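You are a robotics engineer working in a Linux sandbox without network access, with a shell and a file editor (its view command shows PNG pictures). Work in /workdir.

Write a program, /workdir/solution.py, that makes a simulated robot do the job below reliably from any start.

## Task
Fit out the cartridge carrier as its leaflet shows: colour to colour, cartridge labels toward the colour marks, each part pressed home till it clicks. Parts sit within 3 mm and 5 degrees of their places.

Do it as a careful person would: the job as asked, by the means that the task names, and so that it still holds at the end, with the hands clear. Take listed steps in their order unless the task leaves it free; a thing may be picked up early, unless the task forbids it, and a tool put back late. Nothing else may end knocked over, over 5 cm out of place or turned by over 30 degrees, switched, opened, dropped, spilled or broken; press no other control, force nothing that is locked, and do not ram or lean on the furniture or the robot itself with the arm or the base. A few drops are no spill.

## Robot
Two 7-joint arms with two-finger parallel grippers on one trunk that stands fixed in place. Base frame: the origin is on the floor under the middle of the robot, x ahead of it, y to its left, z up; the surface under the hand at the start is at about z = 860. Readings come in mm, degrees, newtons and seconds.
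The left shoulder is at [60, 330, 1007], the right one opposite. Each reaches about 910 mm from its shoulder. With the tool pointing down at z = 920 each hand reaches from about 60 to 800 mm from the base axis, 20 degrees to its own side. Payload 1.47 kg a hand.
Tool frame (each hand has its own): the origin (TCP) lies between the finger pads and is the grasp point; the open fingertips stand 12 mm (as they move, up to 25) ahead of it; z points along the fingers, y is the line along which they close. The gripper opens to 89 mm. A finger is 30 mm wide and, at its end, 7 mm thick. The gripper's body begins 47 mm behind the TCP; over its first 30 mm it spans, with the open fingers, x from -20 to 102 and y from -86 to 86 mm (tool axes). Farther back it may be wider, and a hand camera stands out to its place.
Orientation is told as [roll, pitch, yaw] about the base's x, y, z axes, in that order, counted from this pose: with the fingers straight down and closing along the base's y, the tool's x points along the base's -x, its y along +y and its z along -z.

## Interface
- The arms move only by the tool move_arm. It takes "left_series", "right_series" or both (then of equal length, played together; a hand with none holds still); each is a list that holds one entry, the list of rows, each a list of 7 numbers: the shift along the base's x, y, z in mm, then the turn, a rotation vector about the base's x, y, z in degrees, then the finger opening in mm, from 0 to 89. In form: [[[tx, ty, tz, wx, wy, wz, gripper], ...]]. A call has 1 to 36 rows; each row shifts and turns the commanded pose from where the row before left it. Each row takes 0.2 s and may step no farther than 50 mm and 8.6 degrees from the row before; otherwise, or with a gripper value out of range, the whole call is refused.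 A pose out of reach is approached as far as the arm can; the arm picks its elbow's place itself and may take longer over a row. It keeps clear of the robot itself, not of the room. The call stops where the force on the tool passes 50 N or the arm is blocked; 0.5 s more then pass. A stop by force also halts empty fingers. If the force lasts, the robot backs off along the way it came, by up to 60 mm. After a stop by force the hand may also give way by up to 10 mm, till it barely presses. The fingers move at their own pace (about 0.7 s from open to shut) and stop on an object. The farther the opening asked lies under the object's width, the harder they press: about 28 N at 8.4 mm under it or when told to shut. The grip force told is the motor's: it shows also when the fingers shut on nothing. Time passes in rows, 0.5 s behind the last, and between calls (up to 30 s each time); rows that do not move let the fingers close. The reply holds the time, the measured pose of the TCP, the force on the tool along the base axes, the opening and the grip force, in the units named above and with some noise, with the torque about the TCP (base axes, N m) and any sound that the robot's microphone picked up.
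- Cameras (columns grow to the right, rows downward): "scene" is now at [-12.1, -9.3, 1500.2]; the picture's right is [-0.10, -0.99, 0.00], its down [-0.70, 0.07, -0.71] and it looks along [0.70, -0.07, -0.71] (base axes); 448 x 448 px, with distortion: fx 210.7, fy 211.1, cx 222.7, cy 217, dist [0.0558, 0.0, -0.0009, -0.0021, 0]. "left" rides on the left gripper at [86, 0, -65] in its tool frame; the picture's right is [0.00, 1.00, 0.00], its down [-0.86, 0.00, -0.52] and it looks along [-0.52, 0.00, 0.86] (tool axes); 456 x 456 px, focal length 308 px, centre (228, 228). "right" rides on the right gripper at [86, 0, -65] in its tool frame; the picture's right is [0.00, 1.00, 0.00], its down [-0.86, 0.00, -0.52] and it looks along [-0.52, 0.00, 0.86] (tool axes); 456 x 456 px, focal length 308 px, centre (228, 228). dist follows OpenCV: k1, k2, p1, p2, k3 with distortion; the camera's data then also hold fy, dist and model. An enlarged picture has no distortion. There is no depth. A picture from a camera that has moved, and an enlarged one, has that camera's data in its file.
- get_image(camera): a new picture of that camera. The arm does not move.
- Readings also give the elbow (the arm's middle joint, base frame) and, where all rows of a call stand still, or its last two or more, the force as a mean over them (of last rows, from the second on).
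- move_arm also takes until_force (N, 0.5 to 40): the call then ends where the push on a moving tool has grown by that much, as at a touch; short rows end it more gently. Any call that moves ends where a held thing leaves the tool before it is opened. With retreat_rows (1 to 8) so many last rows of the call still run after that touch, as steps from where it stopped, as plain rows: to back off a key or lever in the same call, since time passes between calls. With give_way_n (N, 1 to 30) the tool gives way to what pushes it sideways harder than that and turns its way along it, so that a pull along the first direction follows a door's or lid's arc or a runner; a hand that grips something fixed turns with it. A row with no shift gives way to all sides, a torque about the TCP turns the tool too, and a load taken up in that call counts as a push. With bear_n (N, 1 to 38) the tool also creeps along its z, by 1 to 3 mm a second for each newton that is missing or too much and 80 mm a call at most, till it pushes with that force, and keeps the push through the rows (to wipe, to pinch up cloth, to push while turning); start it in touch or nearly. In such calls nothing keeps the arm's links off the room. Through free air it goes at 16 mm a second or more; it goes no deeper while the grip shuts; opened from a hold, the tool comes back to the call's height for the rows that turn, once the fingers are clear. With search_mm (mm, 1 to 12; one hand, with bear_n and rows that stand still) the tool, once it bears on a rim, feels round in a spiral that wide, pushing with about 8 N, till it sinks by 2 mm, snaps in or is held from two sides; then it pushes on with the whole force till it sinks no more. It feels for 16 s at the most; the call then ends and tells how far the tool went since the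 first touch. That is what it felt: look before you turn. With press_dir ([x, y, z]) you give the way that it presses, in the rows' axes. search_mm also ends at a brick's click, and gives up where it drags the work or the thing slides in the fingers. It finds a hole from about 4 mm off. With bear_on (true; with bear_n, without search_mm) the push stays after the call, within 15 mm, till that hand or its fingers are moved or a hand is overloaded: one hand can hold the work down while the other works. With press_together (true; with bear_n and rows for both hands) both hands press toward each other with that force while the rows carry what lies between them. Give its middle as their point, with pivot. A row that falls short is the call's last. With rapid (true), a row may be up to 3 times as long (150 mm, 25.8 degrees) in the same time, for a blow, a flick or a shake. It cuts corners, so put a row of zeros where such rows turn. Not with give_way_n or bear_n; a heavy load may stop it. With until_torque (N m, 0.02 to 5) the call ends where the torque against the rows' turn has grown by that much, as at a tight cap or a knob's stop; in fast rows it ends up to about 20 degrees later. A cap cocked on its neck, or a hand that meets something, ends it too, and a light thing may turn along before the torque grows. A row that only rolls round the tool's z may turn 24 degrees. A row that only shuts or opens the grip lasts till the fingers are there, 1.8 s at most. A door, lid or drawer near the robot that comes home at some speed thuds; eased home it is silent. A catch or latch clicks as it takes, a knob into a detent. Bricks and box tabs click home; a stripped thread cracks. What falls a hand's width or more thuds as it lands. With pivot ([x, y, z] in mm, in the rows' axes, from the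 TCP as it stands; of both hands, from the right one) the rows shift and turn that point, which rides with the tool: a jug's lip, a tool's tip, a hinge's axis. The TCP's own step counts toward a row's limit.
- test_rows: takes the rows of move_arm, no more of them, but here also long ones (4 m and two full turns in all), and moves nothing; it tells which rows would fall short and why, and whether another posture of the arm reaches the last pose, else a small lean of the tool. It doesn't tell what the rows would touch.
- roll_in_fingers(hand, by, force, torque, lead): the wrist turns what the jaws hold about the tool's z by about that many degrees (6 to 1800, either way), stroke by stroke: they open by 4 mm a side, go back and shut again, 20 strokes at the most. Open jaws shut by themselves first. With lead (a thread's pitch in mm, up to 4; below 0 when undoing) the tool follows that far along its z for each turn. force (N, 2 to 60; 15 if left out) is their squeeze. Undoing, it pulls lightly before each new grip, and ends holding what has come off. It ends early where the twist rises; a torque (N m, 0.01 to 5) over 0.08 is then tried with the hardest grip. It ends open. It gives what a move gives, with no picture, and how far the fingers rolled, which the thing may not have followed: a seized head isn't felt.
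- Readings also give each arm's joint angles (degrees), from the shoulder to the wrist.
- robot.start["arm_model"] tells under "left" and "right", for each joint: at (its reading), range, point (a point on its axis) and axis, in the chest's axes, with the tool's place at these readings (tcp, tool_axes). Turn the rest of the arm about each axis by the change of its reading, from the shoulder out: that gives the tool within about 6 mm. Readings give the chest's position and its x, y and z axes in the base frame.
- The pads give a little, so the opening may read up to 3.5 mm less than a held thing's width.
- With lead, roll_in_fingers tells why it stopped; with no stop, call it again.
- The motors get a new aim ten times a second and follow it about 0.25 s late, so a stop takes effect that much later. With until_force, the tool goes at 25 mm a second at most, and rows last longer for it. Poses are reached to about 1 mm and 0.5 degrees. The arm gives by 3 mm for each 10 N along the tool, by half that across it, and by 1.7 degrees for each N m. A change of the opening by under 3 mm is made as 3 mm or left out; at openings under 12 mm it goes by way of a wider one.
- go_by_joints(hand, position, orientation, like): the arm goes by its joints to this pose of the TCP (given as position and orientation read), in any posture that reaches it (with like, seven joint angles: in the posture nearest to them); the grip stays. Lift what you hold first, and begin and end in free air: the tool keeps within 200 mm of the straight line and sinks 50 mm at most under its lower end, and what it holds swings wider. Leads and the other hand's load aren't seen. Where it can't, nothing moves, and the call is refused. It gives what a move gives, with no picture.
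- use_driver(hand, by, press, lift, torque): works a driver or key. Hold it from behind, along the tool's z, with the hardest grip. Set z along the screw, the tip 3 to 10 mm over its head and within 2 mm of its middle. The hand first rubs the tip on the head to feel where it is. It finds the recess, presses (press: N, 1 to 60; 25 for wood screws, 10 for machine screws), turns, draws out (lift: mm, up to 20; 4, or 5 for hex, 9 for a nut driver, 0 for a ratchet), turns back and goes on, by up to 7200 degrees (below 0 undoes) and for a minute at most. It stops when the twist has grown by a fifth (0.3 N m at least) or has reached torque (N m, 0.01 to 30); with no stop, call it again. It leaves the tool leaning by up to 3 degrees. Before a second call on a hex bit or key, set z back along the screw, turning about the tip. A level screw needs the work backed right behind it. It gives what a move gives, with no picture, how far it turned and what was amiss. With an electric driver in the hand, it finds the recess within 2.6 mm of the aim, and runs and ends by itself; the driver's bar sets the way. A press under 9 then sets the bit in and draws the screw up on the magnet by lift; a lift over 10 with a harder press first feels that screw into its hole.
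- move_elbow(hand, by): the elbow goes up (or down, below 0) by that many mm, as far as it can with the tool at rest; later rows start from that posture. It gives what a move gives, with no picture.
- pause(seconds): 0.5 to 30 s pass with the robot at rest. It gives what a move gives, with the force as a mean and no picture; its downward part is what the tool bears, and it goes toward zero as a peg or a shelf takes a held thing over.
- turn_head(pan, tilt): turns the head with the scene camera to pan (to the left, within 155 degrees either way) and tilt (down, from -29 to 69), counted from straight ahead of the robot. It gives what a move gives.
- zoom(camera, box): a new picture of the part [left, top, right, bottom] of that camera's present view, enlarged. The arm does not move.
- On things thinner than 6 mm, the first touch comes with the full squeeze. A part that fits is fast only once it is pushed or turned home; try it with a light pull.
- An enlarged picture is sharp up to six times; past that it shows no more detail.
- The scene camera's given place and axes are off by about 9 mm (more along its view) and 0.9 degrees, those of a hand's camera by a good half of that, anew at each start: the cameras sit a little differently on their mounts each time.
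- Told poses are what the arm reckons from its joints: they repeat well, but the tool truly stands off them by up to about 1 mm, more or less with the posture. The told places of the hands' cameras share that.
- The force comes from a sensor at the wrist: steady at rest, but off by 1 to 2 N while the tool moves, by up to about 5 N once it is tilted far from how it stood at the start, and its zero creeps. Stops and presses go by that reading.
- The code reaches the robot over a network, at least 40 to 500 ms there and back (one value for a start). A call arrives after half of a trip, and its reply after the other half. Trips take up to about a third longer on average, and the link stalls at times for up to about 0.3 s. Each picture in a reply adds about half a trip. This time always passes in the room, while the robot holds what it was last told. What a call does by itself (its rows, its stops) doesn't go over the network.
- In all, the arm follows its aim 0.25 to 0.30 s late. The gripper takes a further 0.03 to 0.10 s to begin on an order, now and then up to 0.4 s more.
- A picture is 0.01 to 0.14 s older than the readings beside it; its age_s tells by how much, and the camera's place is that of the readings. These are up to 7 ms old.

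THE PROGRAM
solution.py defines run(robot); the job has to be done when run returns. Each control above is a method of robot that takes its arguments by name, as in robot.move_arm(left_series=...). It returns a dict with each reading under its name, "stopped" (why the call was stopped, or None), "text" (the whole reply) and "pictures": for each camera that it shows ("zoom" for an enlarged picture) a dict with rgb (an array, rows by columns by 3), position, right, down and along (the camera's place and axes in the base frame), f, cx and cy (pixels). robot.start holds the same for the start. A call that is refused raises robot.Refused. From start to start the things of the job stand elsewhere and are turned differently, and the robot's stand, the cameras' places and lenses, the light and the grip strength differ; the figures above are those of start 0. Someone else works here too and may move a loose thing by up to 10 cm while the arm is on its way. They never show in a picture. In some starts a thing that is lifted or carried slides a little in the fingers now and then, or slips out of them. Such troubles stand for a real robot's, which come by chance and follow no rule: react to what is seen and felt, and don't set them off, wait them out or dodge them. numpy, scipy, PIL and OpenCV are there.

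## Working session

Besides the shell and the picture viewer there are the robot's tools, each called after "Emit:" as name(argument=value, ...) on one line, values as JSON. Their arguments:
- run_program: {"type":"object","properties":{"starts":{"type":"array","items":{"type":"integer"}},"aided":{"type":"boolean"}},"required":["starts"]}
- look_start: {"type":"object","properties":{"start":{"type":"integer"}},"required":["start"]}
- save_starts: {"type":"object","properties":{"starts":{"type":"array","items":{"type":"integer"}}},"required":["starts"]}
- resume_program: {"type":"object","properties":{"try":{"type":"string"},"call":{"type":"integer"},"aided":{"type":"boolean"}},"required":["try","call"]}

Start 0 reads:
time: 0.0
left_position: [379.5, 96.4, 1122.1]
left_orientation: [-0.3, 0.3, 0.1]
left_ft_force: [0.0, 0.0, 0.0]
left_moment: [0.0, 0.0, 0.0]
left_width: 88.7
left_grip_force: 0.0
left_joint angles: [51.1, -15.4, -12.6, 107.0, -2.9, 88.1, -140.9]
left_elbow: [50.9, 359.0, 1302.9]
right_position: [342.2, -189.9, 1213.2]
right_orientation: [0.1, -0.1, 0.2]
right_ft_force: [0.0, 0.0, 0.0]
right_moment: [0.0, 0.0, 0.0]
right_width: 88.7
right_grip_force: 0.0
right_joint angles: [70.4, -29.1, -27.0, 98.6, -13.4, 107.1, -137.8]
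right_elbow: [49.0, -433.0, 1286.1]
chest position: [-0.1, 0.2, 1006.8]
chest axes: [[1.0, 0.0004, 0.0], [-0.0004, 1.0, 0.0], [0.0, 0.0, 1.0]]
head pan, tilt: [-5.9, 44.9]
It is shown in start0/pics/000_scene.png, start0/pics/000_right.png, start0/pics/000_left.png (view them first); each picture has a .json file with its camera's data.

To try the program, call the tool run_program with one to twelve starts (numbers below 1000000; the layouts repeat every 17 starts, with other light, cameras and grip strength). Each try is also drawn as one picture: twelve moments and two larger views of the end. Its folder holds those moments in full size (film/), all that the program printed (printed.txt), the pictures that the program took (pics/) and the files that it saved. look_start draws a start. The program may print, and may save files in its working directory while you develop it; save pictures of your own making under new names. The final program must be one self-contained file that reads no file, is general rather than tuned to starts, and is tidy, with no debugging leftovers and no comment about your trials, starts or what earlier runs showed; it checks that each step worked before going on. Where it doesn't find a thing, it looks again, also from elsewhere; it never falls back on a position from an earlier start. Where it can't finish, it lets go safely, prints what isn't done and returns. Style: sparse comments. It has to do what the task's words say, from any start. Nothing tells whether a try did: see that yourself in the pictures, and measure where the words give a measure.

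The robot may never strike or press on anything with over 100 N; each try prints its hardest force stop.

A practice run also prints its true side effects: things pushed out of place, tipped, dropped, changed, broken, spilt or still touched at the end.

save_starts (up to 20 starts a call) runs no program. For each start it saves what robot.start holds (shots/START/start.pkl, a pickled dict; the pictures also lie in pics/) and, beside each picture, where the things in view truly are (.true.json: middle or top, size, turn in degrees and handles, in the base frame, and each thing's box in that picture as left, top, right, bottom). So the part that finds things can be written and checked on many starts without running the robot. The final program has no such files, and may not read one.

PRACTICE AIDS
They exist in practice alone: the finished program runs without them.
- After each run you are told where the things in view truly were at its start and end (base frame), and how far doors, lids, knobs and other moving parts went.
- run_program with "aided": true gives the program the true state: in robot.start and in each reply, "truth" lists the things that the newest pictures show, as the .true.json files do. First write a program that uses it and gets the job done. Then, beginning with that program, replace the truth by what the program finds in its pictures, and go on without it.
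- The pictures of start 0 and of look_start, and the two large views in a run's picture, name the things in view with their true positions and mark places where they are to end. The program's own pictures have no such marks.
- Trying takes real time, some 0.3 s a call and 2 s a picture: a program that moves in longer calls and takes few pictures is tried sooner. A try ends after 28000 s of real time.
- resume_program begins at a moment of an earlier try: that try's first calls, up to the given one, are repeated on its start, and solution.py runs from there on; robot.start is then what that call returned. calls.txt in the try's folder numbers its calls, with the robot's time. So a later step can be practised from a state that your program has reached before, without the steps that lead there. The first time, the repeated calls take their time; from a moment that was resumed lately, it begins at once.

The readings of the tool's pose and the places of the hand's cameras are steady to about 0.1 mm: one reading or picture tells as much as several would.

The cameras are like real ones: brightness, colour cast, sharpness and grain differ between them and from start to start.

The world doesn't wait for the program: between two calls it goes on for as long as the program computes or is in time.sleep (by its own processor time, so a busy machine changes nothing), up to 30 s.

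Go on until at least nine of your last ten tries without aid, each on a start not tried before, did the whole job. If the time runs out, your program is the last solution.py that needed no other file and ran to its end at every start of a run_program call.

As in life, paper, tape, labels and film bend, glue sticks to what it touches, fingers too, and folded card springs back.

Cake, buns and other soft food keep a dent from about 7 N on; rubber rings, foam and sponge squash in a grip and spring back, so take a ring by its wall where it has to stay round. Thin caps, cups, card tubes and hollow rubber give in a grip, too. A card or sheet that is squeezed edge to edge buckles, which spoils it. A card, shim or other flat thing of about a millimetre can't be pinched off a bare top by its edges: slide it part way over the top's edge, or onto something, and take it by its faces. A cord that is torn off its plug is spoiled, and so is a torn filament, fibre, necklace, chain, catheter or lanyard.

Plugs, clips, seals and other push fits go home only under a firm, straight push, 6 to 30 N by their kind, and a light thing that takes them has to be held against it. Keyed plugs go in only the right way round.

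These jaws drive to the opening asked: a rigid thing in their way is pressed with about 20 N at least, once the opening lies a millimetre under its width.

```bash
cd /workdir; ls -laR . | head -50; cat start0/pics/*.json; nproc; free -g; python3 -c "import cv2, numpy, scipy; print(cv2.__version__, numpy.__version__, scipy.__version__)"; pip list 2>/dev/null
```

```text
.:
total 16
drwxr-xr-x  4 agent agent 4096 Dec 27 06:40 .
drwxr-xr-x 22 root  root  4096 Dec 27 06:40 ..
drwxr-xr-x  2 agent agent 4096 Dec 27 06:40 pics
drwxr-xr-x  3 agent agent 4096 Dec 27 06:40 start0

./pics:
total 8
drwxr-xr-x 2 agent agent 4096 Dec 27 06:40 .
drwxr-xr-x 4 agent agent 4096 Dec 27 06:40 ..

./start0:
total 12
drwxr-xr-x 3 agent agent 4096 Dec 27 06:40 .
drwxr-xr-x 4 agent agent 4096 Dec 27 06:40 ..
drwxr-xr-x 2 agent agent 4096 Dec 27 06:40 pics

./start0/pics:
total 840
drwxr-xr-x 2 agent agent   4096 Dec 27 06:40 .
drwxr-xr-x 3 agent agent   4096 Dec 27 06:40 ..
-rw-r--r-- 1 agent agent    194 Jan  1  1970 000_left.json
-rw-r--r-- 1 agent agent 246163 Jan  1  1970 000_left.png
-rw-r--r-- 1 agent agent    193 Jan  1  1970 000_right.json
-rw-r--r-- 1 agent agent 292314 Jan  1  1970 000_right.png
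-rw-r--r-- 1 agent agent    271 Jan  1  1970 000_scene.json
-rw-r--r-- 1 agent agent 293634 Jan  1  1970 000_scene.png
{"position": [293.3, 97.6, 1186.9], "right": [-0.0008, 1.0, -0.0054], "down": [0.8578, 0.0034, 0.5139], "along": [0.5139, -0.0042, -0.8578], "f": 307.9, "cx": 228.0, "cy": 228.0, "age_s": 0.031}{"position": [256.4, -190.0, 1278.0], "right": [-0.0021, 1.0, 0.002], "down": [0.8542, 0.0007, 0.5199], "along": [0.5199, 0.0028, -0.8542], "f": 307.9, "cx": 228.0, "cy": 228.0, "age_s": 0.032}{"position": [-12.1, -9.3, 1500.2], "right": [-0.1028, -0.9947, 0.0], "down": [-0.702, 0.0725, -0.7085], "along": [0.7048, -0.0728, -0.7057], "f": 210.7, "cx": 222.7, "cy": 217.0, "fy": 211.1, "dist": [0.0558, 0.0, -0.0009, -0.0021, 0], "model": "radial", "age_s": 0.044}2
               total        used        free      shared  buff/cache   available
Mem:               3           0           3           0           0           3
Swap:              0           0           0
4.12.0 2.3.5 1.16.1
```

View /workdir/start0/pics/000_scene.png

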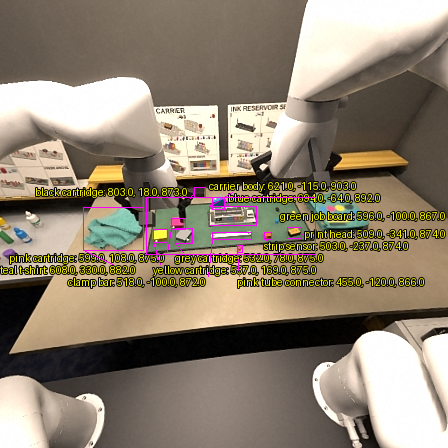

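View /workdir/start0/pics/000_right.png

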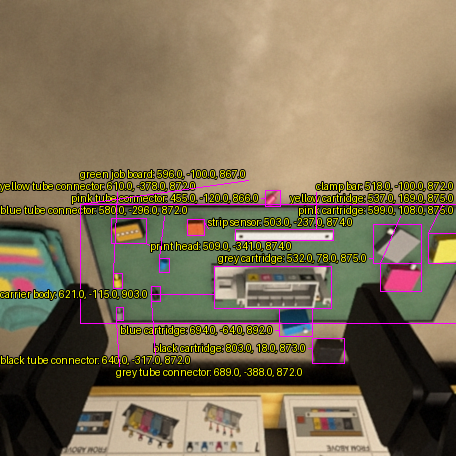

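View /workdir/start0/pics/000_left.png

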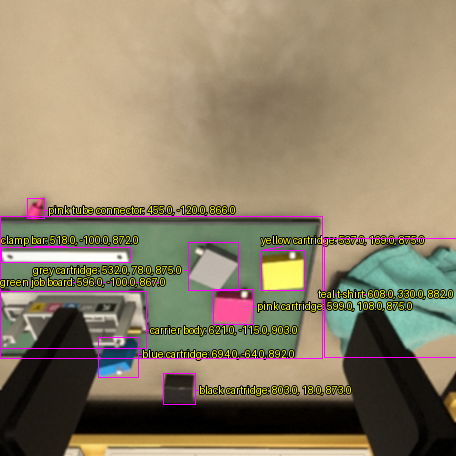

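Emit:
save_starts(starts=[0,1,2,3,4,5,6,7,8,9,10,11,12,13,14,15,16])

```text
shots/0: start.pkl, pics/000_scene.true.json, pics/000_right.true.json, pics/000_left.true.json
shots/1: start.pkl, pics/000_scene.true.json, pics/000_right.true.json, pics/000_left.true.json
shots/2: start.pkl, pics/000_scene.true.json, pics/000_right.true.json, pics/000_left.true.json
shots/3: start.pkl, pics/000_scene.true.json, pics/000_right.true.json, pics/000_left.true.json
shots/4: start.pkl, pics/000_scene.true.json, pics/000_right.true.json, pics/000_left.true.json
shots/5: start.pkl, pics/000_scene.true.json, pics/000_right.true.json, pics/000_left.true.json
shots/6: start.pkl, pics/000_scene.true.json, pics/000_right.true.json, pics/000_left.true.json
shots/7: start.pkl, pics/000_scene.true.json, pics/000_right.true.json, pics/000_left.true.json
shots/8: start.pkl, pics/000_scene.true.json, pics/000_right.true.json, pics/000_left.true.json
shots/9: start.pkl, pics/000_scene.true.json, pics/000_right.true.json, pics/000_left.true.json
shots/10: start.pkl, pics/000_scene.true.json, pics/000_right.true.json, pics/000_left.true.json
shots/11: start.pkl, pics/000_scene.true.json, pics/000_right.true.json, pics/000_left.true.json
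shots/12: start.pkl, pics/000_scene.true.json, pics/000_right.true.json, pics/000_left.true.json
shots/13: start.pkl, pics/000_scene.true.json, pics/000_right.true.json, pics/000_left.true.json
shots/14: start.pkl, pics/000_scene.true.json, pics/000_right.true.json, pics/000_left.true.json
shots/15: start.pkl, pics/000_scene.true.json, pics/000_right.true.json, pics/000_left.true.json
shots/16: start.pkl, pics/000_scene.true.json, pics/000_right.true.json, pics/000_left.true.json
```

Emit:
look_start(start=1)

```text
time: 0.0
left_position: [384.6, 76.2, 1128.4]
left_orientation: [-0.1, 0.0, 0.1]
left_ft_force: [0.0, 0.0, 0.0]
left_moment: [0.0, 0.0, 0.0]
left_width: 88.8
left_grip_force: 0.0
left_joint angles: [35.9, -11.8, 1.8, 102.9, 0.4, 88.8, -142.2]
left_elbow: [52.0, 333.9, 1304.9]
right_position: [347.2, -180.5, 1174.0]
right_orientation: [0.0, 0.0, 0.1]
right_ft_force: [0.0, 0.0, 0.0]
right_moment: [0.0, 0.0, 0.0]
right_width: 88.8
right_grip_force: 0.0
right_joint angles: [69.9, -30.7, -27.2, 106.7, -13.7, 100.8, -136.7]
right_elbow: [44.9, -440.8, 1283.1]
chest position: [-0.2, 0.0, 1006.9]
chest axes: [[1.0, 0.0004, 0.0], [-0.0004, 1.0, 0.0], [0.0, 0.0, 1.0]]
head pan, tilt: [3.3, 45.6]
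pictures: runs/002_start1/pics/000_scene.png, runs/002_start1/pics/000_right.png, runs/002_start1/pics/000_left.png
```

```bash
cd /workdir; ls shots/0/pics; cat shots/0/pics/000_scene.true.json; echo; python3 -c "
import pickle
d=pickle.load(open('shots/0/start.pkl','rb'))
for k,v in d.items():
    if k!='pictures': print(k, repr(v)[:2500])
for k,v in d['pictures'].items(): print(k, {a:(b if a!='rgb' else b.shape) for a,b in v.items()})
"
python3 -c "
from PIL import Image
ims=[Image.open(f'shots/{i}/pics/000_scene.png') for i in range(17)]
W=Image.new('RGB',(448*4,448*3))
for i in range(12): W.paste(ims[i],((i%4)*448,(i//4)*448))
W.save('m.png')
"
```

```text
000_left.json
000_left.png
000_left.true.json
000_right.json
000_right.png
000_right.true.json
000_scene.json
000_scene.png
000_scene.true.json
{"time_s": 0.0, "things": [{"name": "print head", "centre": [509.0, -341.0, 874.0], "size": [44.0, 28.0, 16.0], "yaw": 102.0, "tilt": 0, "foot_top_z": [866.0, 882.0], "box": [287, 227, 301, 238]}, {"name": "strip sensor", "centre": [503.0, -237.0, 874.0], "size": [20.0, 16.0, 24.0], "yaw": -176.0, "tilt": 90, "foot_top_z": [866.0, 882.0], "box": [264, 232, 271, 239]}, {"name": "black cartridge", "centre": [803.0, 18.0, 873.0], "size": [26.0, 50.0, 52.0], "yaw": -177.0, "tilt": 90, "foot_top_z": [860.0, 886.0], "box": [194, 187, 205, 197]}, {"name": "grey cartridge", "centre": [532.0, 78.0, 875.0], "size": [18.0, 50.0, 52.0], "yaw": 75.0, "tilt": 90, "foot_top_z": [866.0, 884.0], "box": [175, 228, 192, 243]}, {"name": "blue cartridge", "centre": [694.0, -64.0, 892.0], "size": [18.0, 50.0, 52.0], "yaw": 21.0, "tilt": 0, "foot_top_z": [866.0, 918.0], "box": [212, 197, 224, 209]}, {"name": "pink cartridge", "centre": [599.0, 108.0, 875.0], "size": [18.0, 50.0, 52.0], "yaw":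 10.0, "tilt": 90, "foot_top_z": [866.0, 884.0], "box": [171, 218, 185, 229]}, {"name": "yellow cartridge", "centre": [537.0, 169.0, 875.0], "size": [18.0, 50.0, 52.0], "yaw": 22.0, "tilt": 90, "foot_top_z": [866.0, 884.0], "box": [153, 229, 167, 242]}, {"name": "black tube connector", "centre": [640.0, -317.0, 872.0], "size": [13.0, 13.0, 25.0], "yaw": -173.0, "tilt": 94, "foot_top_z": [865.0, 880.0]}, {"name": "grey tube connector", "centre": [689.0, -388.0, 872.0], "size": [13.0, 13.0, 25.0], "yaw": 172.0, "tilt": 94, "foot_top_z": [865.0, 880.0]}, {"name": "blue tube connector", "centre": [580.0, -296.0, 872.0], "size": [13.0, 13.0, 25.0], "yaw": -21.0, "tilt": 94, "foot_top_z": [865.0, 880.0]}, {"name": "pink tube connector", "centre": [455.0, -120.0, 866.0], "size": [13.0, 13.0, 25.0], "yaw": -129.0, "tilt": 94, "foot_top_z": [858.0, 874.0], "box": [237, 245, 242, 252]}, {"name": "yellow tube connector", "centre": [610.0, -378.0, 872.0], "size": [13.0, 13.0, 25.0], "yaw": -180.0, "tilt": 94, "foot_top_z": [865.0, 880.0]}, {"name": "clamp bar", "centre": [518.0, -100.0, 872.0], "size": [152.0, 14.0, 12.0], "yaw": -90.0, "tilt": 0, "foot_top_z": [866.0, 878.0], "box": [212, 232, 251, 239]}, {"name": "green job board", "centre": [596.0, -100.0, 867.0], "size": [620.0, 250.0, 15.0], "yaw": -90.0, "tilt": 0, "foot_top_z": [860.0, 875.0], "box": [146, 197, 315, 254]}, {"name": "carrier body", "centre": [621.0, -115.0, 903.0], "size": [190.0, 74.0, 74.0], "yaw": -90.0, "tilt": 0, "foot_top_z": [866.0, 940.0], "box": [209, 206, 256, 225]}, {"name": "teal t-shirt", "centre": [608.0, 330.0, 882.0], "corners": [[497.0, 312.0, 875.0], [611.0, 235.0, 877.0], [714.0, 362.0, 870.0], [552.0, 447.0, 865.0]], "top_z": 925.0, "own_corners": [[557.0, 307.0, 863.0], [612.0, 336.0, 862.0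], [640.0, 268.0, 861.0], [564.0, 445.0, 861.0]], "lies_open": 0.22, "neck": [653.0, 365.0, 862.0], "box": [83, 207, 143, 250]}]}
stopped None
text 'time: 0.0\nleft_position: [379.5, 96.4, 1122.1]\nleft_orientation: [-0.3, 0.3, 0.1]\nleft_ft_force: [0.0, 0.0, 0.0]\nleft_moment: [0.0, 0.0, 0.0]\nleft_width: 88.7\nleft_grip_force: 0.0\nleft_joint angles: [51.1, -15.4, -12.6, 107.0, -2.9, 88.1, -140.9]\nleft_elbow: [50.9, 359.0, 1302.9]\nright_position: [342.2, -189.9, 1213.2]\nright_orientation: [0.1, -0.1, 0.2]\nright_ft_force: [0.0, 0.0, 0.0]\nright_moment: [0.0, 0.0, 0.0]\nright_width: 88.7\nright_grip_force: 0.0\nright_joint angles: [70.4, -29.1, -27.0, 98.6, -13.4, 107.1, -137.8]\nright_elbow: [49.0, -433.0, 1286.1]\nchest position: [-0.1, 0.2, 1006.8]\nchest axes: [[1.0, 0.0004, 0.0], [-0.0004, 1.0, 0.0], [0.0, 0.0, 1.0]]\nhead pan, tilt: [-5.9, 44.9]'
time 0.0
left_position [379.5, 96.4, 1122.1]
left_orientation [-0.3, 0.3, 0.1]
left_ft_force [0.0, 0.0, 0.0]
left_moment [0.0, 0.0, 0.0]
left_width 88.7
left_grip_force 0.0
left_joint angles [51.1, -15.4, -12.6, 107.0, -2.9, 88.1, -140.9]
left_elbow [50.9, 359.0, 1302.9]
right_position [342.2, -189.9, 1213.2]
right_orientation [0.1, -0.1, 0.2]
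right_ft_force [0.0, 0.0, 0.0]
right_moment [0.0, 0.0, 0.0]
right_width 88.7
right_grip_force 0.0
right_joint angles [70.4, -29.1, -27.0, 98.6, -13.4, 107.1, -137.8]
right_elbow [49.0, -433.0, 1286.1]
chest position [-0.1, 0.2, 1006.8]
chest axes [[1.0, 0.0004, 0.0], [-0.0004, 1.0, 0.0], [0.0, 0.0, 1.0]]
head pan, tilt [-5.9, 44.9]
arm_model {'left': {'at': [51.14, -15.43, -12.64, 106.98, -2.89, 88.09, -140.9], 'range': [[-175.0, 175.0], [-116.0, 118.0], [-175.0, 175.0], [-3.0, 181.0], [-175.0, 175.0], [-95.0, 178.0], [-175.0, 175.0]], 'point': [[60.0, 330.0, 0.0], [60.0, 330.0, 0.0], [11.1, 390.7, 282.4], [51.0, 359.5, 296.1], [321.7, 145.7, 362.0], [321.7, 145.7, 362.0], [380.2, 97.2, 265.0]], 'axis': [[0.0, 0.0, -1.0], [0.7787, 0.6274, 0.0], [0.1669, -0.2072, -0.9639], [0.6275, 0.7764, -0.0582], [-0.7761, 0.6297, 0.0332], [0.6299, 0.7767, -0.0078], [0.0049, 0.0061, 1.0]], 'slides': [False, False, False, False, False, False, False], 'tcp': [379.5, 96.3, 115.2], 'tool_axes': [[-1.0, -0.0011, 0.0049], [-0.0011, 1.0, -0.0061], [-0.0049, -0.0061, -1.0]]}, 'right': {'at': [70.36, -29.06, -26.97, 98.6, -13.38, 107.14, -137.79], 'range': [[-175.0, 175.0], [-116.0, 118.0], [-175.0, 175.0], [-3.0, 181.0], [-175.0, 175.0], [-95.0, 178.0], [-175.0, 175.0]], 'point': [[60.0, -330.0, 0.0], [60.0, -330.0, 0.0], [12.2, -464.0, 256.1], [48.3, -433.5, 278.8], [285.5, -241.5, 452.6], [285.5, -241.5, 452.6], [341.9, -190.2, 355.8]], 'axis': [[0.0, 0.0, 1.0], [-0.9418, 0.3361, 0.0], [-0.1632, -0.4574, 0.8741], [-0.7062, 0.6729, 0.2203], [0.7056, 0.6432, 0.2972], [-0.6735, 0.7392, -0.0007], [0.0024, 0.0012, -1.0]], 'slides': [False, False, False, False, False, False, False], 'tcp': [342.3, -190.0, 206.0], 'tool_axes': [[-1.0, -0.0023, -0.0024], [-0.0023, 1.0, 0.0012], [0.0024, 0.0012, -1.0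]]}}
scene {'position': array([ -12.1,   -9.3, 1500.2]), 'right': array([-0.1028, -0.9947,  0.    ]), 'down': array([-0.702 ,  0.0725, -0.7085]), 'along': array([ 0.7048, -0.0728, -0.7057]), 'f': 210.7, 'cx': 222.7, 'cy': 217.0, 'fy': 211.1, 'dist': array([ 0.0558,  0.    , -0.0009, -0.0021,  0.    ]), 'model': 'radial', 'age_s': 0.044, 'rgb': (448, 448, 3)}
right {'position': array([ 256.4, -190. , 1278. ]), 'right': array([-0.0021,  1.    ,  0.002 ]), 'down': array([8.542e-01, 7.000e-04, 5.199e-01]), 'along': array([ 0.5199,  0.0028, -0.8542]), 'f': 307.9, 'cx': 228.0, 'cy': 228.0, 'age_s': 0.032, 'rgb': (456, 456, 3)}
left {'position': array([ 293.3,   97.6, 1186.9]), 'right': array([-8.0e-04,  1.0e+00, -5.4e-03]), 'down': array([0.8578, 0.0034, 0.5139]), 'along': array([ 0.5139, -0.0042, -0.8578]), 'f': 307.9, 'cx': 228.0, 'cy': 228.0, 'age_s': 0.031, 'rgb': (456, 456, 3)}
```

View /workdir/m.png

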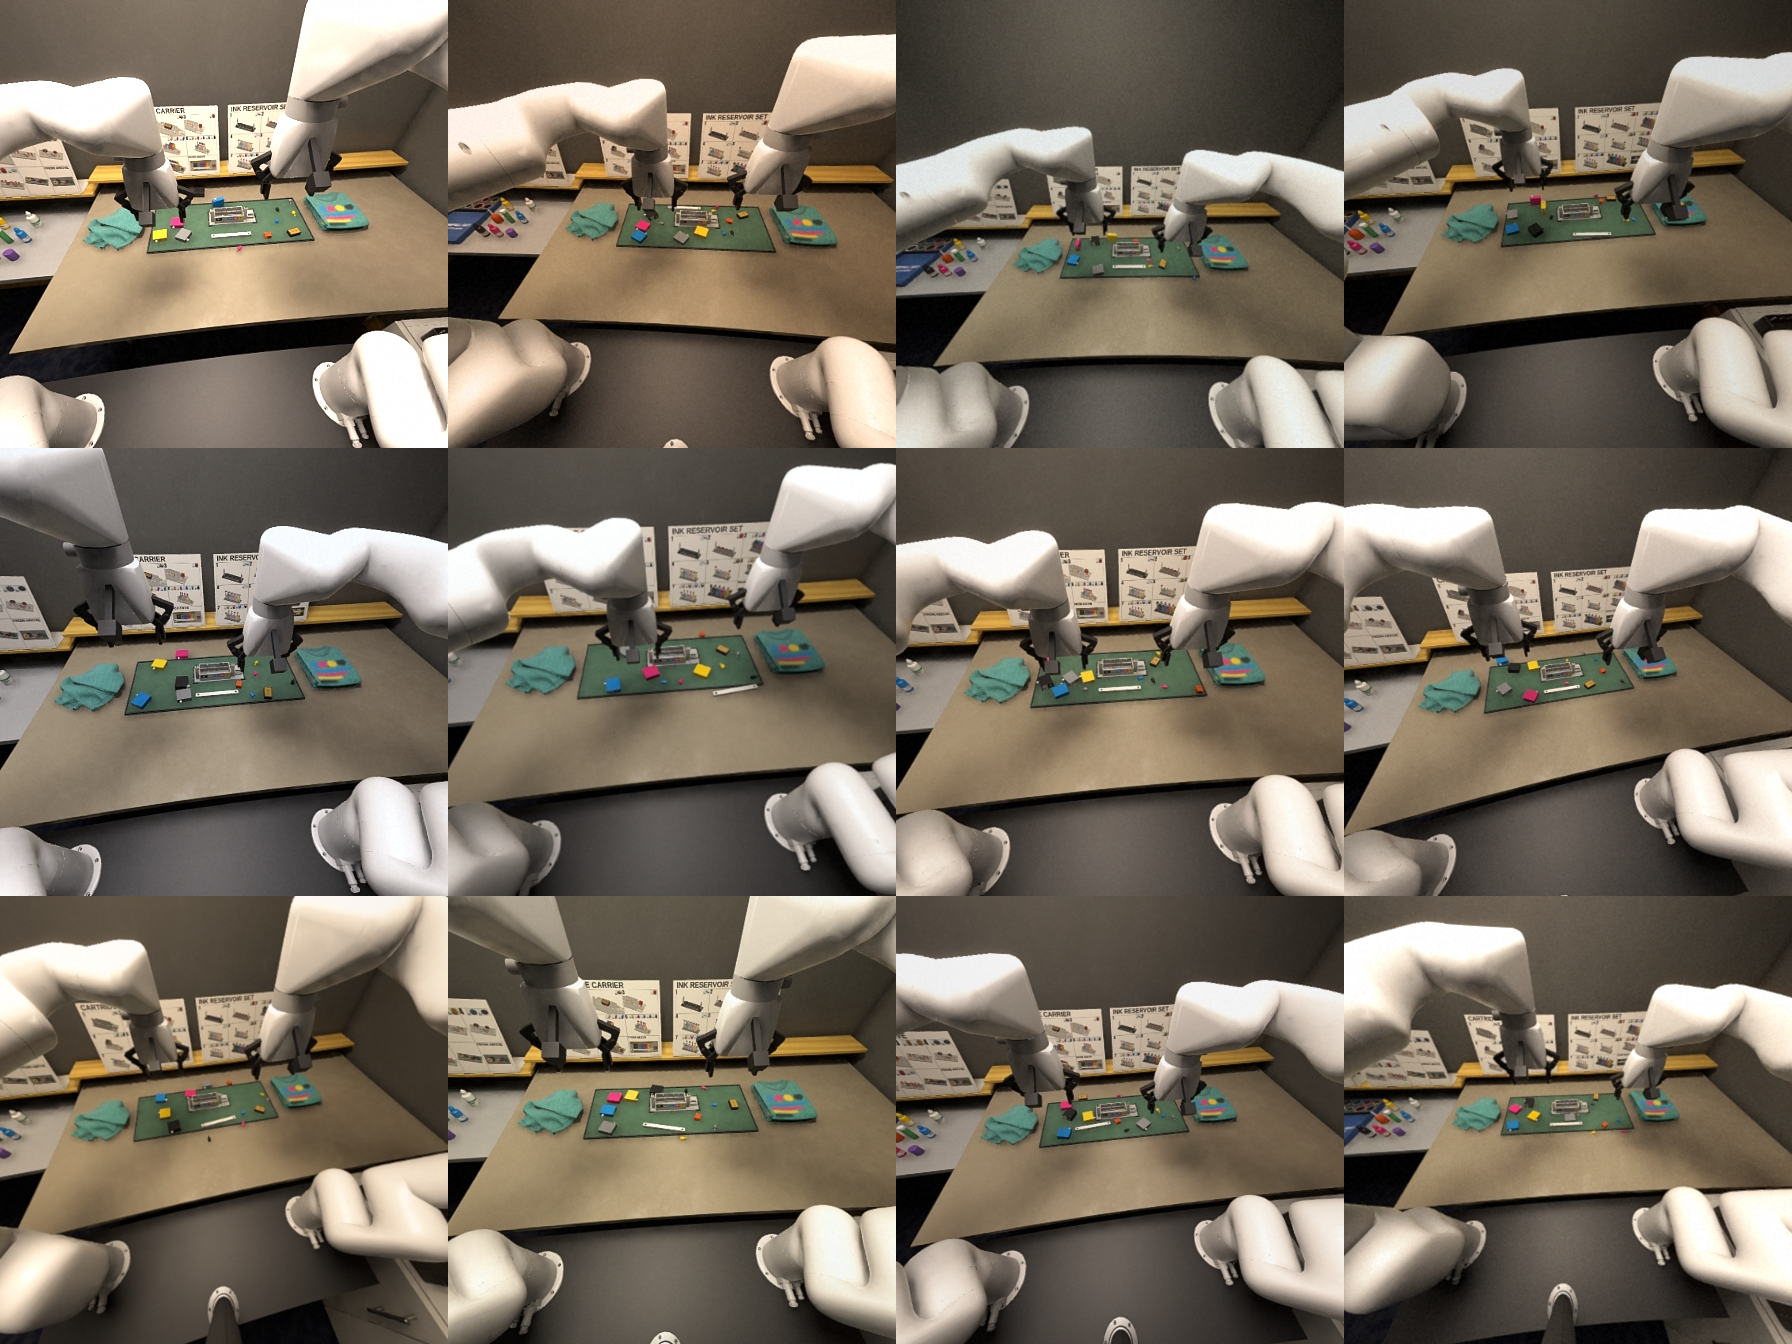

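```bash
cd /workdir; cat > truths.py <<'E'
import json,glob,sys
def truth(s):
    T={}
    for c in ('scene','left','right'):
        for t in json.load(open(f'shots/{s}/pics/000_{c}.true.json'))['things']:
            T.setdefault(t['name'],t)
    return T
if __name__=='__main__':
    for s in range(17):
        print('--',s)
        for n,t in sorted(truth(s).items(), key=lambda x:x[0].split()[-1]):
            if 'shirt' in n: print('   ',n,t['centre']); continue
            print('   ',n,t.get('centre'),t.get('size'),t.get('yaw'),t.get('tilt'),t.get('foot_top_z'), {k:v for k,v in t.items() if k not in('name','centre','size','yaw','tilt','foot_top_z','box')} or '')
E
python3 truths.py | sed 's/\.0//g'
```

```text
-- 0
    clamp bar [518, -100, 872] [152, 14, 12] -90 0 [866, 878] 
    green job board [596, -100, 867] [620, 250, 15] -90 0 [860, 875] 
    carrier body [621, -115, 903] [190, 74, 74] -90 0 [866, 940] 
    black cartridge [803, 18, 873] [26, 50, 52] -177 90 [860, 886] 
    grey cartridge [532, 78, 875] [18, 50, 52] 75 90 [866, 884] 
    blue cartridge [694, -64, 892] [18, 50, 52] 21 0 [866, 918] 
    pink cartridge [599, 108, 875] [18, 50, 52] 10 90 [866, 884] 
    yellow cartridge [537, 169, 875] [18, 50, 52] 22 90 [866, 884] 
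    black tube connector [640, -317, 872] [13, 13, 25] -173 94 [865, 880] 
    grey tube connector [689, -388, 872] [13, 13, 25] 172 94 [865, 880] 
    blue tube connector [580, -296, 872] [13, 13, 25] -21 94 [865, 880] 
    pink tube connector [455, -120, 866] [13, 13, 25] -129 94 [858, 874] 
    yellow tube connector [610, -378, 872] [13, 13, 25] -180 94 [865, 880] 
    print head [509, -341, 874] [44, 28, 16] 102 0 [866, 882] 
    strip sensor [503, -237, 874] [20, 16, 24] -176 90 [866, 882] 
    teal t-shirt [608, 330, 882]
-- 1
    clamp bar [644, -11, 872] [152, 14, 12] 89 0 [866, 878] 
    green job board [546, -50, 867] [620, 250, 15] -90 0 [860, 875] 
    carrier body [571, -65, 903] [190, 74, 74] -90 0 [866, 940] 
    black cartridge [589, 142, 879] [26, 50, 52] -39 90 [866, 892] 
    grey cartridge [468, -2, 875] [18, 50, 52] 152 90 [866, 884] 
    blue cartridge [469, 171, 875] [18, 50, 52] 157 90 [866, 884] 
    pink cartridge [518, 168, 875] [18, 50, 52] -8 90 [866, 884] 
    yellow cartridge [503, -84, 875] [18, 50, 52] 169 90 [866, 884] 
    black tube connector [499, -211, 872] [13, 13, 25] -106 94 [864, 880] 
    grey tube connector [546, 91, 872] [13, 13, 25] 8 94 [864, 880] 
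    blue tube connector [502, -174, 872] [13, 13, 25] -52 94 [864, 880] 
    pink tube connector [665, -166, 874] [13, 13, 25] 179 89 [867, 880] 
    yellow tube connector [632, -147, 872] [13, 13, 25] 25 94 [862, 882] 
    print head [606, -273, 874] [44, 28, 16] 112 0 [866, 882] 
    strip sensor [568, -208, 874] [20, 16, 24] 164 90 [866, 882] 
    teal t-shirt [558, 380, 882]
-- 2
    clamp bar [468, -50, 872] [152, 14, 12] -90 0 [866, 878] 
    green job board [546, -50, 867] [620, 250, 15] -90 0 [860, 875] 
    carrier body [571, -65, 903] [190, 74, 74] -90 0 [866, 940] 
    black cartridge [638, 130, 879] [26, 50, 52] -67 90 [866, 892] 
    grey cartridge [457, 94, 875] [18, 50, 52] -154 90 [866, 884] 
    blue cartridge [510, 214, 875] [18, 50, 52] 80 90 [866, 884] 
    pink cartridge [601, 210, 892] [18, 50, 52] -95 0 [866, 918] 
    yellow cartridge [653, 33, 892] [18, 50, 52] 171 0 [866, 918] 
    black tube connector [615, -233, 872] [13, 13, 25] -19 94 [865, 880] 
    grey tube connector [586, -312, 872] [13, 13, 25] 15 94 [865, 880] 
    blue tube connector [417, -332, 871] [13, 13, 25] -161 63 [858, 884] 
    pink tube connector [504, -151, 872] [13, 13, 25] -108 94 [865, 880] 
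    yellow tube connector [473, -153, 872] [13, 13, 25] -79 94 [865, 880] 
    print head [482, -209, 874] [44, 28, 16] 153 0 [866, 882] 
    strip sensor [636, -97, 874] [20, 16, 24] 156 90 [866, 882] 
    teal t-shirt [558, 380, 882]
-- 3
    clamp bar [490, -152, 872] [152, 14, 12] 85 0 [866, 878] 
    green job board [596, -100, 867] [620, 250, 15] -90 0 [860, 875] 
    carrier body [621, -115, 903] [190, 74, 74] -90 0 [866, 940] 
    black cartridge [533, 73, 879] [26, 50, 52] 121 90 [866, 892] 
    grey cartridge [633, 183, 875] [18, 50, 52] -56 90 [866, 884] 
    blue cartridge [552, 172, 875] [18, 50, 52] -150 90 [866, 884] 
    pink cartridge [706, 77, 892] [18, 50, 52] 4 0 [866, 918] 
    yellow cartridge [651, 40, 892] [18, 50, 52] -90 0 [866, 918] 
    black tube connector [600, 11, 872] [13, 13, 25] 156 94 [865, 880] 
    grey tube connector [658, -384, 872] [13, 13, 25] 122 94 [865, 880] 
    blue tube connector [551, -349, 872] [13, 13, 25] -133 94 [865, 880] 
    pink tube connector [738, -213, 866] [13, 13, 25] 6 94 [856, 876] 
    yellow tube connector [555, -311, 872] [13, 13, 25] 75 94 [865, 880] 
    print head [700, -281, 874] [44, 28, 16] -94 0 [866, 882] 
    strip sensor [685, -232, 874] [20, 16, 24] -102 90 [866, 882] 
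    teal t-shirt [608, 330, 882]
-- 4
    clamp bar [468, -50, 872] [152, 14, 12] -90 0 [866, 878] 
    green job board [546, -50, 867] [620, 250, 15] -90 0 [860, 875] 
    carrier body [571, -65, 903] [190, 74, 74] -90 0 [866, 940] 
    black cartridge [525, 72, 879] [26, 50, 52] 94 90 [866, 892] 
    grey cartridge [469, 67, 875] [18, 50, 52] 23 90 [866, 884] 
    blue cartridge [468, 214, 875] [18, 50, 52] -108 90 [866, 884] 
    pink cartridge [690, 80, 872] [18, 50, 52] 0 83 [860, 884] 
    yellow cartridge [634, 168, 875] [18, 50, 52] -1 90 [866, 884] 
    black tube connector [499, -341, 872] [13, 13, 25] -30 94 [865, 880] 
    grey tube connector [687, -277, 866] [13, 13, 25] -45 94 [858, 874] 
    blue tube connector [446, -177, 872] [13, 13, 25] -154 94 [865, 880] 
    pink tube connector [545, -210, 872] [13, 13, 25] -171 94 [865, 880] 
    yellow tube connector [614, -228, 872] [13, 13, 25] -44 94 [865, 880] 
    print head [452, -231, 874] [44, 28, 16] 169 0 [866, 882] 
    strip sensor [502, -135, 874] [20, 16, 24] 72 90 [866, 882] 
-- 5
    clamp bar [405, -257, 866] [152, 14, 12] 96 0 [860, 872] 
    green job board [546, -50, 867] [620, 250, 15] -90 0 [860, 875] 
    carrier body [571, -65, 903] [190, 74, 74] -90 0 [866, 940] 
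    black cartridge [689, 112, 886] [26, 50, 52] 179 0 [860, 912] 
    grey cartridge [619, 112, 875] [18, 50, 52] -116 90 [866, 884] 
    blue cartridge [456, 150, 875] [18, 50, 52] -64 90 [866, 884] 
    pink cartridge [504, 21, 875] [18, 50, 52] -161 89 [866, 885] 
    yellow cartridge [492, -162, 875] [18, 50, 52] 161 90 [866, 884] 
    black tube connector [450, -337, 872] [13, 13, 25] -79 94 [865, 880] 
    grey tube connector [559, -308, 872] [13, 13, 25] 147 94 [865, 880] 
    blue tube connector [458, -19, 872] [13, 13, 25] 80 94 [865, 880] 
    pink tube connector [456, -83, 872] [13, 13, 25] -27 94 [865, 880] 
    yellow tube connector [511, -238, 872] [13, 13, 25] 23 94 [865, 880] 
    print head [587, -258, 874] [44, 28, 16] 49 0 [866, 882] 
    strip sensor [687, -197, 868] [20, 16, 24] 173 90 [860, 876] 
    folded teal t-shirt [561, -494, 891]
-- 6
    clamp bar [468, -50, 872] [152, 14, 12] -90 0 [866, 878] 
    green job board [546, -50, 867] [620, 250, 15] -90 0 [860, 875] 
    carrier body [571, -65, 903] [190, 74, 74] -90 0 [866, 940] 
    black cartridge [517, 224, 879] [26, 50, 52] -51 90 [866, 892] 
    grey cartridge [531, 134, 875] [18, 50, 52] -32 90 [866, 884] 
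    blue cartridge [480, 165, 875] [18, 50, 52] -143 90 [866, 884] 
    pink cartridge [625, 225, 875] [18, 50, 52] -167 90 [866, 884] 
    yellow cartridge [531, 71, 875] [18, 50, 52] -56 90 [866, 884] 
    black tube connector [496, -179, 872] [13, 13, 25] -168 94 [865, 880] 
    grey tube connector [480, 79, 872] [13, 13, 25] 83 94 [865, 880] 
    blue tube connector [515, -136, 872] [13, 13, 25] -70 94 [865, 880] 
    pink tube connector [468, -211, 872] [13, 13, 25] 77 94 [865, 880] 
    yellow tube connector [647, -228, 872] [13, 13, 25] 31 94 [865, 880] 
    print head [594, -205, 874] [44, 28, 16] -37 0 [866, 882] 
    strip sensor [443, -335, 874] [20, 16, 24] 88 90 [866, 882] 
    teal t-shirt [558, 380, 882]
-- 7
    clamp bar [468, -100, 872] [152, 14, 12] -90 0 [866, 878] 
    green job board [546, -100, 867] [620, 250, 15] -90 0 [860, 875] 
    carrier body [571, -115, 903] [190, 74, 74] -90 0 [866, 940] 
    black cartridge [636, 95, 879] [26, 50, 52] 171 90 [866, 892] 
    grey cartridge [513, 140, 875] [18, 50, 52] -36 90 [866, 884] 
    blue cartridge [696, 154, 872] [18, 50, 52] 16 83 [860, 884] 
    pink cartridge [461, 29, 875] [18, 50, 52] 160 90 [866, 884] 
    yellow cartridge [630, 6, 875] [18, 50, 52] 102 90 [866, 884] 
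    black tube connector [459, -373, 872] [13, 13, 25] -153 94 [865, 880] 
    grey tube connector [690, -254, 866] [13, 13, 25] 81 94 [858, 874] 
    blue tube connector [626, -300, 872] [13, 13, 25] -13 94 [865, 880] 
    pink tube connector [500, -122, 872] [13, 13, 25] 72 94 [865, 880] 
    yellow tube connector [633, -153, 872] [13, 13, 25] 149 94 [865, 880] 
    print head [470, -223, 874] [44, 28, 16] 112 0 [866, 882] 
    strip sensor [536, -305, 874] [20, 16, 24] -167 90 [866, 882] 
    teal t-shirt [558, 330, 882]
-- 8
    clamp bar [445, -91, 872] [152, 14, 12] -83 0 [866, 878] 
    green job board [546, -50, 867] [620, 250, 15] -90 0 [860, 875] 
    carrier body [571, -65, 903] [190, 74, 74] -90 0 [866, 940] 
    black cartridge [449, 97, 879] [26, 50, 52] 14 90 [866, 892] 
    grey cartridge [694, -74, 872] [18, 50, 52] 1 83 [860, 884] 
    blue cartridge [637, 150, 875] [18, 50, 52] 95 90 [866, 884] 
    pink cartridge [634, 14, 875] [18, 50, 52] -6 89 [866, 885] 
    yellow cartridge [534, 138, 875] [18, 50, 52] -71 90 [866, 884] 
    black tube connector [374, -37, 866] [13, 13, 25] 69 94 [858, 874] 
    grey tube connector [521, -344, 872] [13, 13, 25] 165 94 [865, 880] 
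    blue tube connector [470, -202, 872] [13, 13, 25] 117 94 [865, 880] 
    pink tube connector [417, -193, 871] [13, 13, 25] -180 64 [859, 884] 
    yellow tube connector [569, -332, 872] [13, 13, 25] 28 94 [865, 880] 
    print head [475, -288, 874] [44, 28, 16] 56 0 [866, 882] 
    cartridge carrier leaflet [830, 175, 1082] [400, 115, 265] -90 0 [950, 1215] 
    strip sensor [690, -193, 868] [20, 16, 24] 125 90 [860, 876] 
-- 9
    clamp bar [450, -19, 872] [152, 14, 12] -103 0 [866, 878] 
    green job board [546, -50, 867] [620, 250, 15] -90 0 [860, 875] 
    carrier body [571, -65, 903] [190, 74, 74] -90 0 [866, 940] 
    black cartridge [635, 4, 879] [26, 50, 52] -5 90 [866, 892] 
    grey cartridge [460, 179, 875] [18, 50, 52] 168 90 [866, 884] 
    blue cartridge [536, 189, 875] [18, 50, 52] 3 90 [866, 884] 
    pink cartridge [612, 170, 875] [18, 50, 52] 176 90 [866, 884] 
    yellow cartridge [614, 101, 875] [18, 50, 52] 77 90 [866, 884] 
    black tube connector [645, -121, 872] [13, 13, 25] -9 94 [865, 880] 
    grey tube connector [437, -203, 872] [13, 13, 25] 155 92 [866, 879] 
    blue tube connector [554, -220, 872] [13, 13, 25] 84 94 [865, 880] 
    pink tube connector [653, -202, 872] [13, 13, 25] -116 94 [865, 880] 
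    yellow tube connector [404, -87, 866] [13, 13, 25] -25 94 [858, 874] 
    print head [549, -299, 874] [44, 28, 16] 2 0 [866, 882] 
    strip sensor [491, -148, 874] [20, 16, 24] -111 90 [866, 882] 
-- 10
    clamp bar [495, 45, 872] [152, 14, 12] -84 0 [866, 878] 
    green job board [546, -50, 867] [620, 250, 15] -90 0 [860, 875] 
    carrier body [571, -65, 903] [190, 74, 74] -90 0 [866, 940] 
    black cartridge [575, 150, 879] [26, 50, 52] -107 90 [866, 892] 
    grey cartridge [474, -175, 875] [18, 50, 52] 50 90 [866, 884] 
    blue cartridge [474, 163, 875] [18, 50, 52] 178 90 [866, 884] 
    pink cartridge [640, 167, 875] [18, 50, 52] -166 90 [866, 884] 
    yellow cartridge [551, 61, 875] [18, 50, 52] 98 89 [866, 885] 
    black tube connector [457, -99, 872] [13, 13, 25] -62 94 [865, 880] 
    grey tube connector [498, -314, 872] [13, 13, 25] -176 94 [865, 880] 
    blue tube connector [512, -274, 872] [13, 13, 25] -166 94 [865, 880] 
    pink tube connector [681, -83, 866] [13, 13, 25] -161 94 [857, 875] 
    yellow tube connector [549, -259, 872] [13, 13, 25] -159 94 [865, 880] 
    print head [689, 92, 868] [44, 28, 16] 93 0 [860, 876] 
    strip sensor [508, -63, 874] [20, 16, 24] -163 90 [866, 882] 
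    teal t-shirt [558, 380, 882]
-- 11
    clamp bar [459, -41, 872] [152, 14, 12] -90 0 [866, 878] 
    green job board [546, -50, 867] [620, 250, 15] -90 0 [860, 875] 
    carrier body [571, -65, 903] [190, 74, 74] -90 0 [866, 940] 
    black cartridge [611, 151, 879] [26, 50, 52] -81 90 [866, 892] 
    grey cartridge [500, -61, 875] [18, 50, 52] -166 90 [866, 884] 
    blue cartridge [461, 208, 875] [18, 50, 52] 22 90 [866, 884] 
    pink cartridge [574, 213, 875] [18, 50, 52] 152 90 [866, 884] 
    yellow cartridge [516, 113, 875] [18, 50, 52] 66 90 [866, 884] 
    black tube connector [585, -193, 872] [13, 13, 25] -131 94 [865, 880] 
    grey tube connector [504, -104, 872] [13, 13, 25] 174 94 [865, 880] 
    blue tube connector [463, -291, 872] [13, 13, 25] 157 94 [865, 880] 
    pink tube connector [406, -308, 866] [13, 13, 25] -53 94 [858, 874] 
    yellow tube connector [408, -159, 866] [13, 13, 25] 167 94 [858, 874] 
    print head [639, -216, 874] [44, 28, 16] -11 0 [866, 882] 
    strip sensor [443, -223, 874] [20, 16, 24] -144 90 [866, 882] 
    folded teal t-shirt [561, -494, 891]
-- 12
    clamp bar [514, -82, 872] [152, 14, 12] -91 0 [866, 878] 
    green job board [546, -50, 867] [620, 250, 15] -90 0 [860, 875] 
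    carrier body [571, -65, 903] [190, 74, 74] -90 0 [866, 940] 
    black cartridge [562, 220, 879] [26, 50, 52] -102 90 [866, 892] 
    grey cartridge [544, 165, 875] [18, 50, 52] -139 90 [866, 884] 
    blue cartridge [491, 147, 875] [18, 50, 52] -54 90 [866, 884] 
    pink cartridge [573, 88, 875] [18, 50, 52] -99 90 [866, 884] 
    yellow cartridge [641, 80, 875] [18, 50, 52] -167 90 [866, 884] 
    black tube connector [684, -188, 866] [13, 13, 25] -156 94 [858, 874] 
    grey tube connector [633, -206, 872] [13, 13, 25] 97 94 [865, 880] 
    blue tube connector [440, -80, 872] [13, 13, 25] 35 94 [865, 880] 
    pink tube connector [521, -249, 872] [13, 13, 25] -18 94 [865, 880] 
    yellow tube connector [439, 52, 872] [13, 13, 25] -92 94 [865, 880] 
    print head [585, -246, 874] [44, 28, 16] -73 0 [866, 882] 
    strip sensor [623, -336, 874] [20, 16, 24] 91 90 [866, 882] 
    folded teal t-shirt [561, -494, 891]
-- 13
    clamp bar [468, -50, 872] [152, 14, 12] -90 0 [866, 878] 
    green job board [546, -50, 867] [620, 250, 15] -90 0 [860, 875] 
    carrier body [571, -65, 903] [190, 74, 74] -90 0 [866, 940] 
    black cartridge [643, -17, 892] [26, 50, 52] -26 0 [866, 918] 
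    grey cartridge [472, -170, 875] [18, 50, 52] -89 90 [866, 884] 
    blue cartridge [487, 91, 875] [18, 50, 52] 55 90 [866, 884] 
    pink cartridge [538, 237, 875] [18, 50, 52] -72 90 [866, 884] 
    yellow cartridge [579, 144, 875] [18, 50, 52] -17 90 [866, 884] 
    black tube connector [683, -320, 866] [13, 13, 25] 151 94 [858, 874] 
    grey tube connector [544, -232, 872] [13, 13, 25] -53 94 [865, 880] 
    blue tube connector [402, -215, 866] [13, 13, 25] -80 94 [858, 874] 
    pink tube connector [501, -124, 872] [13, 13, 25] -164 94 [865, 880] 
    yellow tube connector [402, -108, 866] [13, 13, 25] 179 94 [858, 874] 
    print head [474, -287, 874] [44, 28, 16] -23 0 [866, 882] 
    cartridge carrier leaflet [829, 169, 1082] [400, 115, 265] -90 0 [950, 1215] 
    strip sensor [646, -122, 874] [20, 16, 24] 140 90 [866, 882] 
-- 14
    clamp bar [640, 103, 872] [152, 14, 12] 3 0 [866, 878] 
    green job board [596, -100, 867] [620, 250, 15] -90 0 [860, 875] 
    carrier body [621, -115, 903] [190, 74, 74] -90 0 [866, 940] 
    black cartridge [553, -150, 879] [26, 50, 52] 1 90 [866, 892] 
    grey cartridge [505, 63, 875] [18, 50, 52] -3 90 [866, 884] 
    blue cartridge [509, 135, 875] [18, 50, 52] 46 90 [866, 884] 
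    pink cartridge [578, 15, 875] [18, 50, 52] -45 90 [866, 884] 
    yellow cartridge [531, -70, 875] [18, 50, 52] -101 90 [866, 884] 
    black tube connector [707, -79, 873] [13, 13, 25] 154 89 [866, 880] 
    grey tube connector [458, -243, 866] [13, 13, 25] -150 94 [858, 874] 
    blue tube connector [641, -319, 872] [13, 13, 25] -8 94 [865, 880] 
    pink tube connector [457, -180, 866] [13, 13, 25] 171 94 [858, 874] 
    yellow tube connector [705, -359, 872] [13, 13, 25] -50 94 [865, 880] 
    print head [692, -269, 874] [44, 28, 16] -56 0 [866, 882] 
    strip sensor [500, -286, 874] [20, 16, 24] -169 90 [866, 882] 
    teal t-shirt [608, 330, 882]
-- 15
    clamp bar [471, -116, 872] [152, 14, 12] -65 0 [866, 878] 
    green job board [546, -50, 867] [620, 250, 15] -90 0 [860, 875] 
    carrier body [571, -65, 903] [190, 74, 74] -90 0 [866, 940] 
    black cartridge [575, 140, 879] [26, 50, 52] -50 90 [866, 892] 
    grey cartridge [460, 97, 875] [18, 50, 52] -100 90 [866, 884] 
    blue cartridge [505, 166, 875] [18, 50, 52] -105 90 [866, 884] 
    pink cartridge [601, 210, 892] [18, 50, 52] -95 0 [866, 918] 
    yellow cartridge [601, 90, 892] [18, 50, 52] -90 0 [866, 918] 
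    black tube connector [453, -316, 872] [13, 13, 25] -54 94 [865, 880] 
    grey tube connector [412, 35, 866] [13, 13, 25] 179 94 [856, 876] 
    blue tube connector [572, -336, 872] [13, 13, 25] -164 94 [865, 880] 
    pink tube connector [636, -50, 872] [13, 13, 25] -72 94 [865, 880] 
    yellow tube connector [501, 9, 872] [13, 13, 25] 136 94 [865, 880] 
    print head [493, -323, 874] [44, 28, 16] -105 0 [866, 882] 
    strip sensor [690, -100, 868] [20, 16, 24] -136 90 [860, 876] 
-- 16
    clamp bar [643, -19, 872] [152, 14, 12] -99 0 [866, 878] 
    green job board [546, -50, 867] [620, 250, 15] -90 0 [860, 875] 
    carrier body [571, -65, 903] [190, 74, 74] -90 0 [866, 940] 
    black cartridge [490, -78, 879] [26, 50, 52] -156 90 [866, 892] 
    grey cartridge [526, 79, 875] [18, 50, 52] 68 90 [866, 884] 
    blue cartridge [613, 151, 875] [18, 50, 52] -73 90 [866, 884] 
    pink cartridge [575, 215, 875] [18, 50, 52] -170 90 [866, 884] 
    yellow cartridge [471, 139, 875] [18, 50, 52] 107 90 [866, 884] 
    black tube connector [440, -191, 872] [13, 13, 25] -10 94 [862, 882] 
    grey tube connector [632, -342, 872] [13, 13, 25] 84 94 [862, 882] 
    blue tube connector [493, -340, 872] [13, 13, 25] 49 94 [864, 880] 
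    pink tube connector [508, -228, 872] [13, 13, 25] -79 94 [864, 880] 
    yellow tube connector [478, 84, 872] [13, 13, 25] 54 94 [864, 880] 
    print head [644, -281, 874] [44, 28, 16] 83 0 [866, 882] 
    strip sensor [485, -290, 874] [20, 16, 24] 47 90 [866, 882] 
    teal t-shirt [558, 380, 882]
```

```bash
cd /workdir; mkdir -p dev; cat > dev/base.py <<'E'
import numpy as np, cv2, os, pickle
from scipy.spatial.transform import Rotation as Rot
R0 = np.diag([-1.0, 1.0, -1.0])
def rpy2R(o):
    return Rot.from_euler('xyz', o, degrees=True).as_matrix() @ R0
def R2rpy(R):
    return Rot.from_matrix(R @ R0.T).as_euler('xyz', degrees=True)
class Arm:
    def __init__(s, robot, hand):
        s.robot, s.hand = robot, hand
        s.upd(robot.start); s.g = s.r[hand+'_width']; s.sync()
    def upd(s, r):
        s.r = r
        s.p = np.array(r[s.hand+'_position'], float); s.R = rpy2R(r[s.hand+'_orientation'])
    def sync(s):
        s.cp, s.cR = s.p.copy(), s.R.copy()
    def go(s, p=None, R=None, g=None, step=45, rstep=8, extra=0, **kw):
        p = s.cp if p is None else np.array(p, float); R = s.cR if R is None else R
        g = s.g if g is None else g
        d = p - s.cp; w = Rot.from_matrix(R @ s.cR.T).as_rotvec(degrees=True)
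        n = max(1, int(np.ceil(max(np.linalg.norm(d)/step, np.linalg.norm(w)/rstep))))
        rows = [[*map(float, d/n), *map(float, w/n), float(min(g,89))]]*n + [[0,0,0,0,0,0,float(min(g,89))]]*extra
        for i in range(0, len(rows), 36):
            r = s.robot.move_arm(**{s.hand+'_series': [rows[i:i+36]]}, **kw)
            s.upd(r)
            if r['stopped']: break
        s.g = g
        s.cp, s.cR = p.copy(), R.copy()
        if r['stopped']: print('stopped', r['stopped']); s.sync()
        return r
def save(name, pic):
    cv2.imwrite(name+'.png', pic['rgb'][:, :, ::-1])
    pickle.dump(pic, open(name+'.pkl', 'wb'))
E
cat dev/base.py > solution.py; cat >> solution.py <<'E'
def run(robot):
    print(os.getcwd(), os.listdir('.'))
    L, Rr = Arm(robot,'left'), Arm(robot,'right')
    r = Rr.go([330,-420,1150], R0); print(r['text']); print(r.keys(), r['pictures'].keys())
    r = L.go([330,420,1150], R0); print(r['text'])
    r = robot.turn_head(pan=11, tilt=27); print(r['text'], r['pictures'].keys())
    r = robot.get_image(camera='scene'); print(r['text']); save('a_scene', r['pictures']['scene'])
    for i,b in enumerate([[160,165,290,295],[160,165,235,240],[215,165,290,240],[160,210,235,285],[215,210,290,285]]):
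        r = robot.zoom(camera='scene', box=b); save(f'a_z{i}', r['pictures']['zoom']); print(r['text'], {k:v for k,v in r['pictures']['zoom'].items() if k!='rgb'})
    r = robot.turn_head(pan=-10, tilt=45)
    for i,b in enumerate([[185,185,260,260]]):
        r = robot.zoom(camera='scene', box=b); save(f'b_z{i}', r['pictures']['zoom'])
    r = Rr.go([600,-115,1080], R0); print(r['text'])
    r = robot.get_image(camera='right'); save('c_right', r['pictures']['right'])
    for i,b in enumerate([[78,78,378,378],[100,130,250,280],[200,130,350,280]]):
        r = robot.zoom(camera='right', box=b); save(f'c_z{i}', r['pictures']['zoom']);print(r['text'], {k:v for k,v in r['pictures']['zoom'].items() if k!='rgb'})
E
```

```text
(no output)
```

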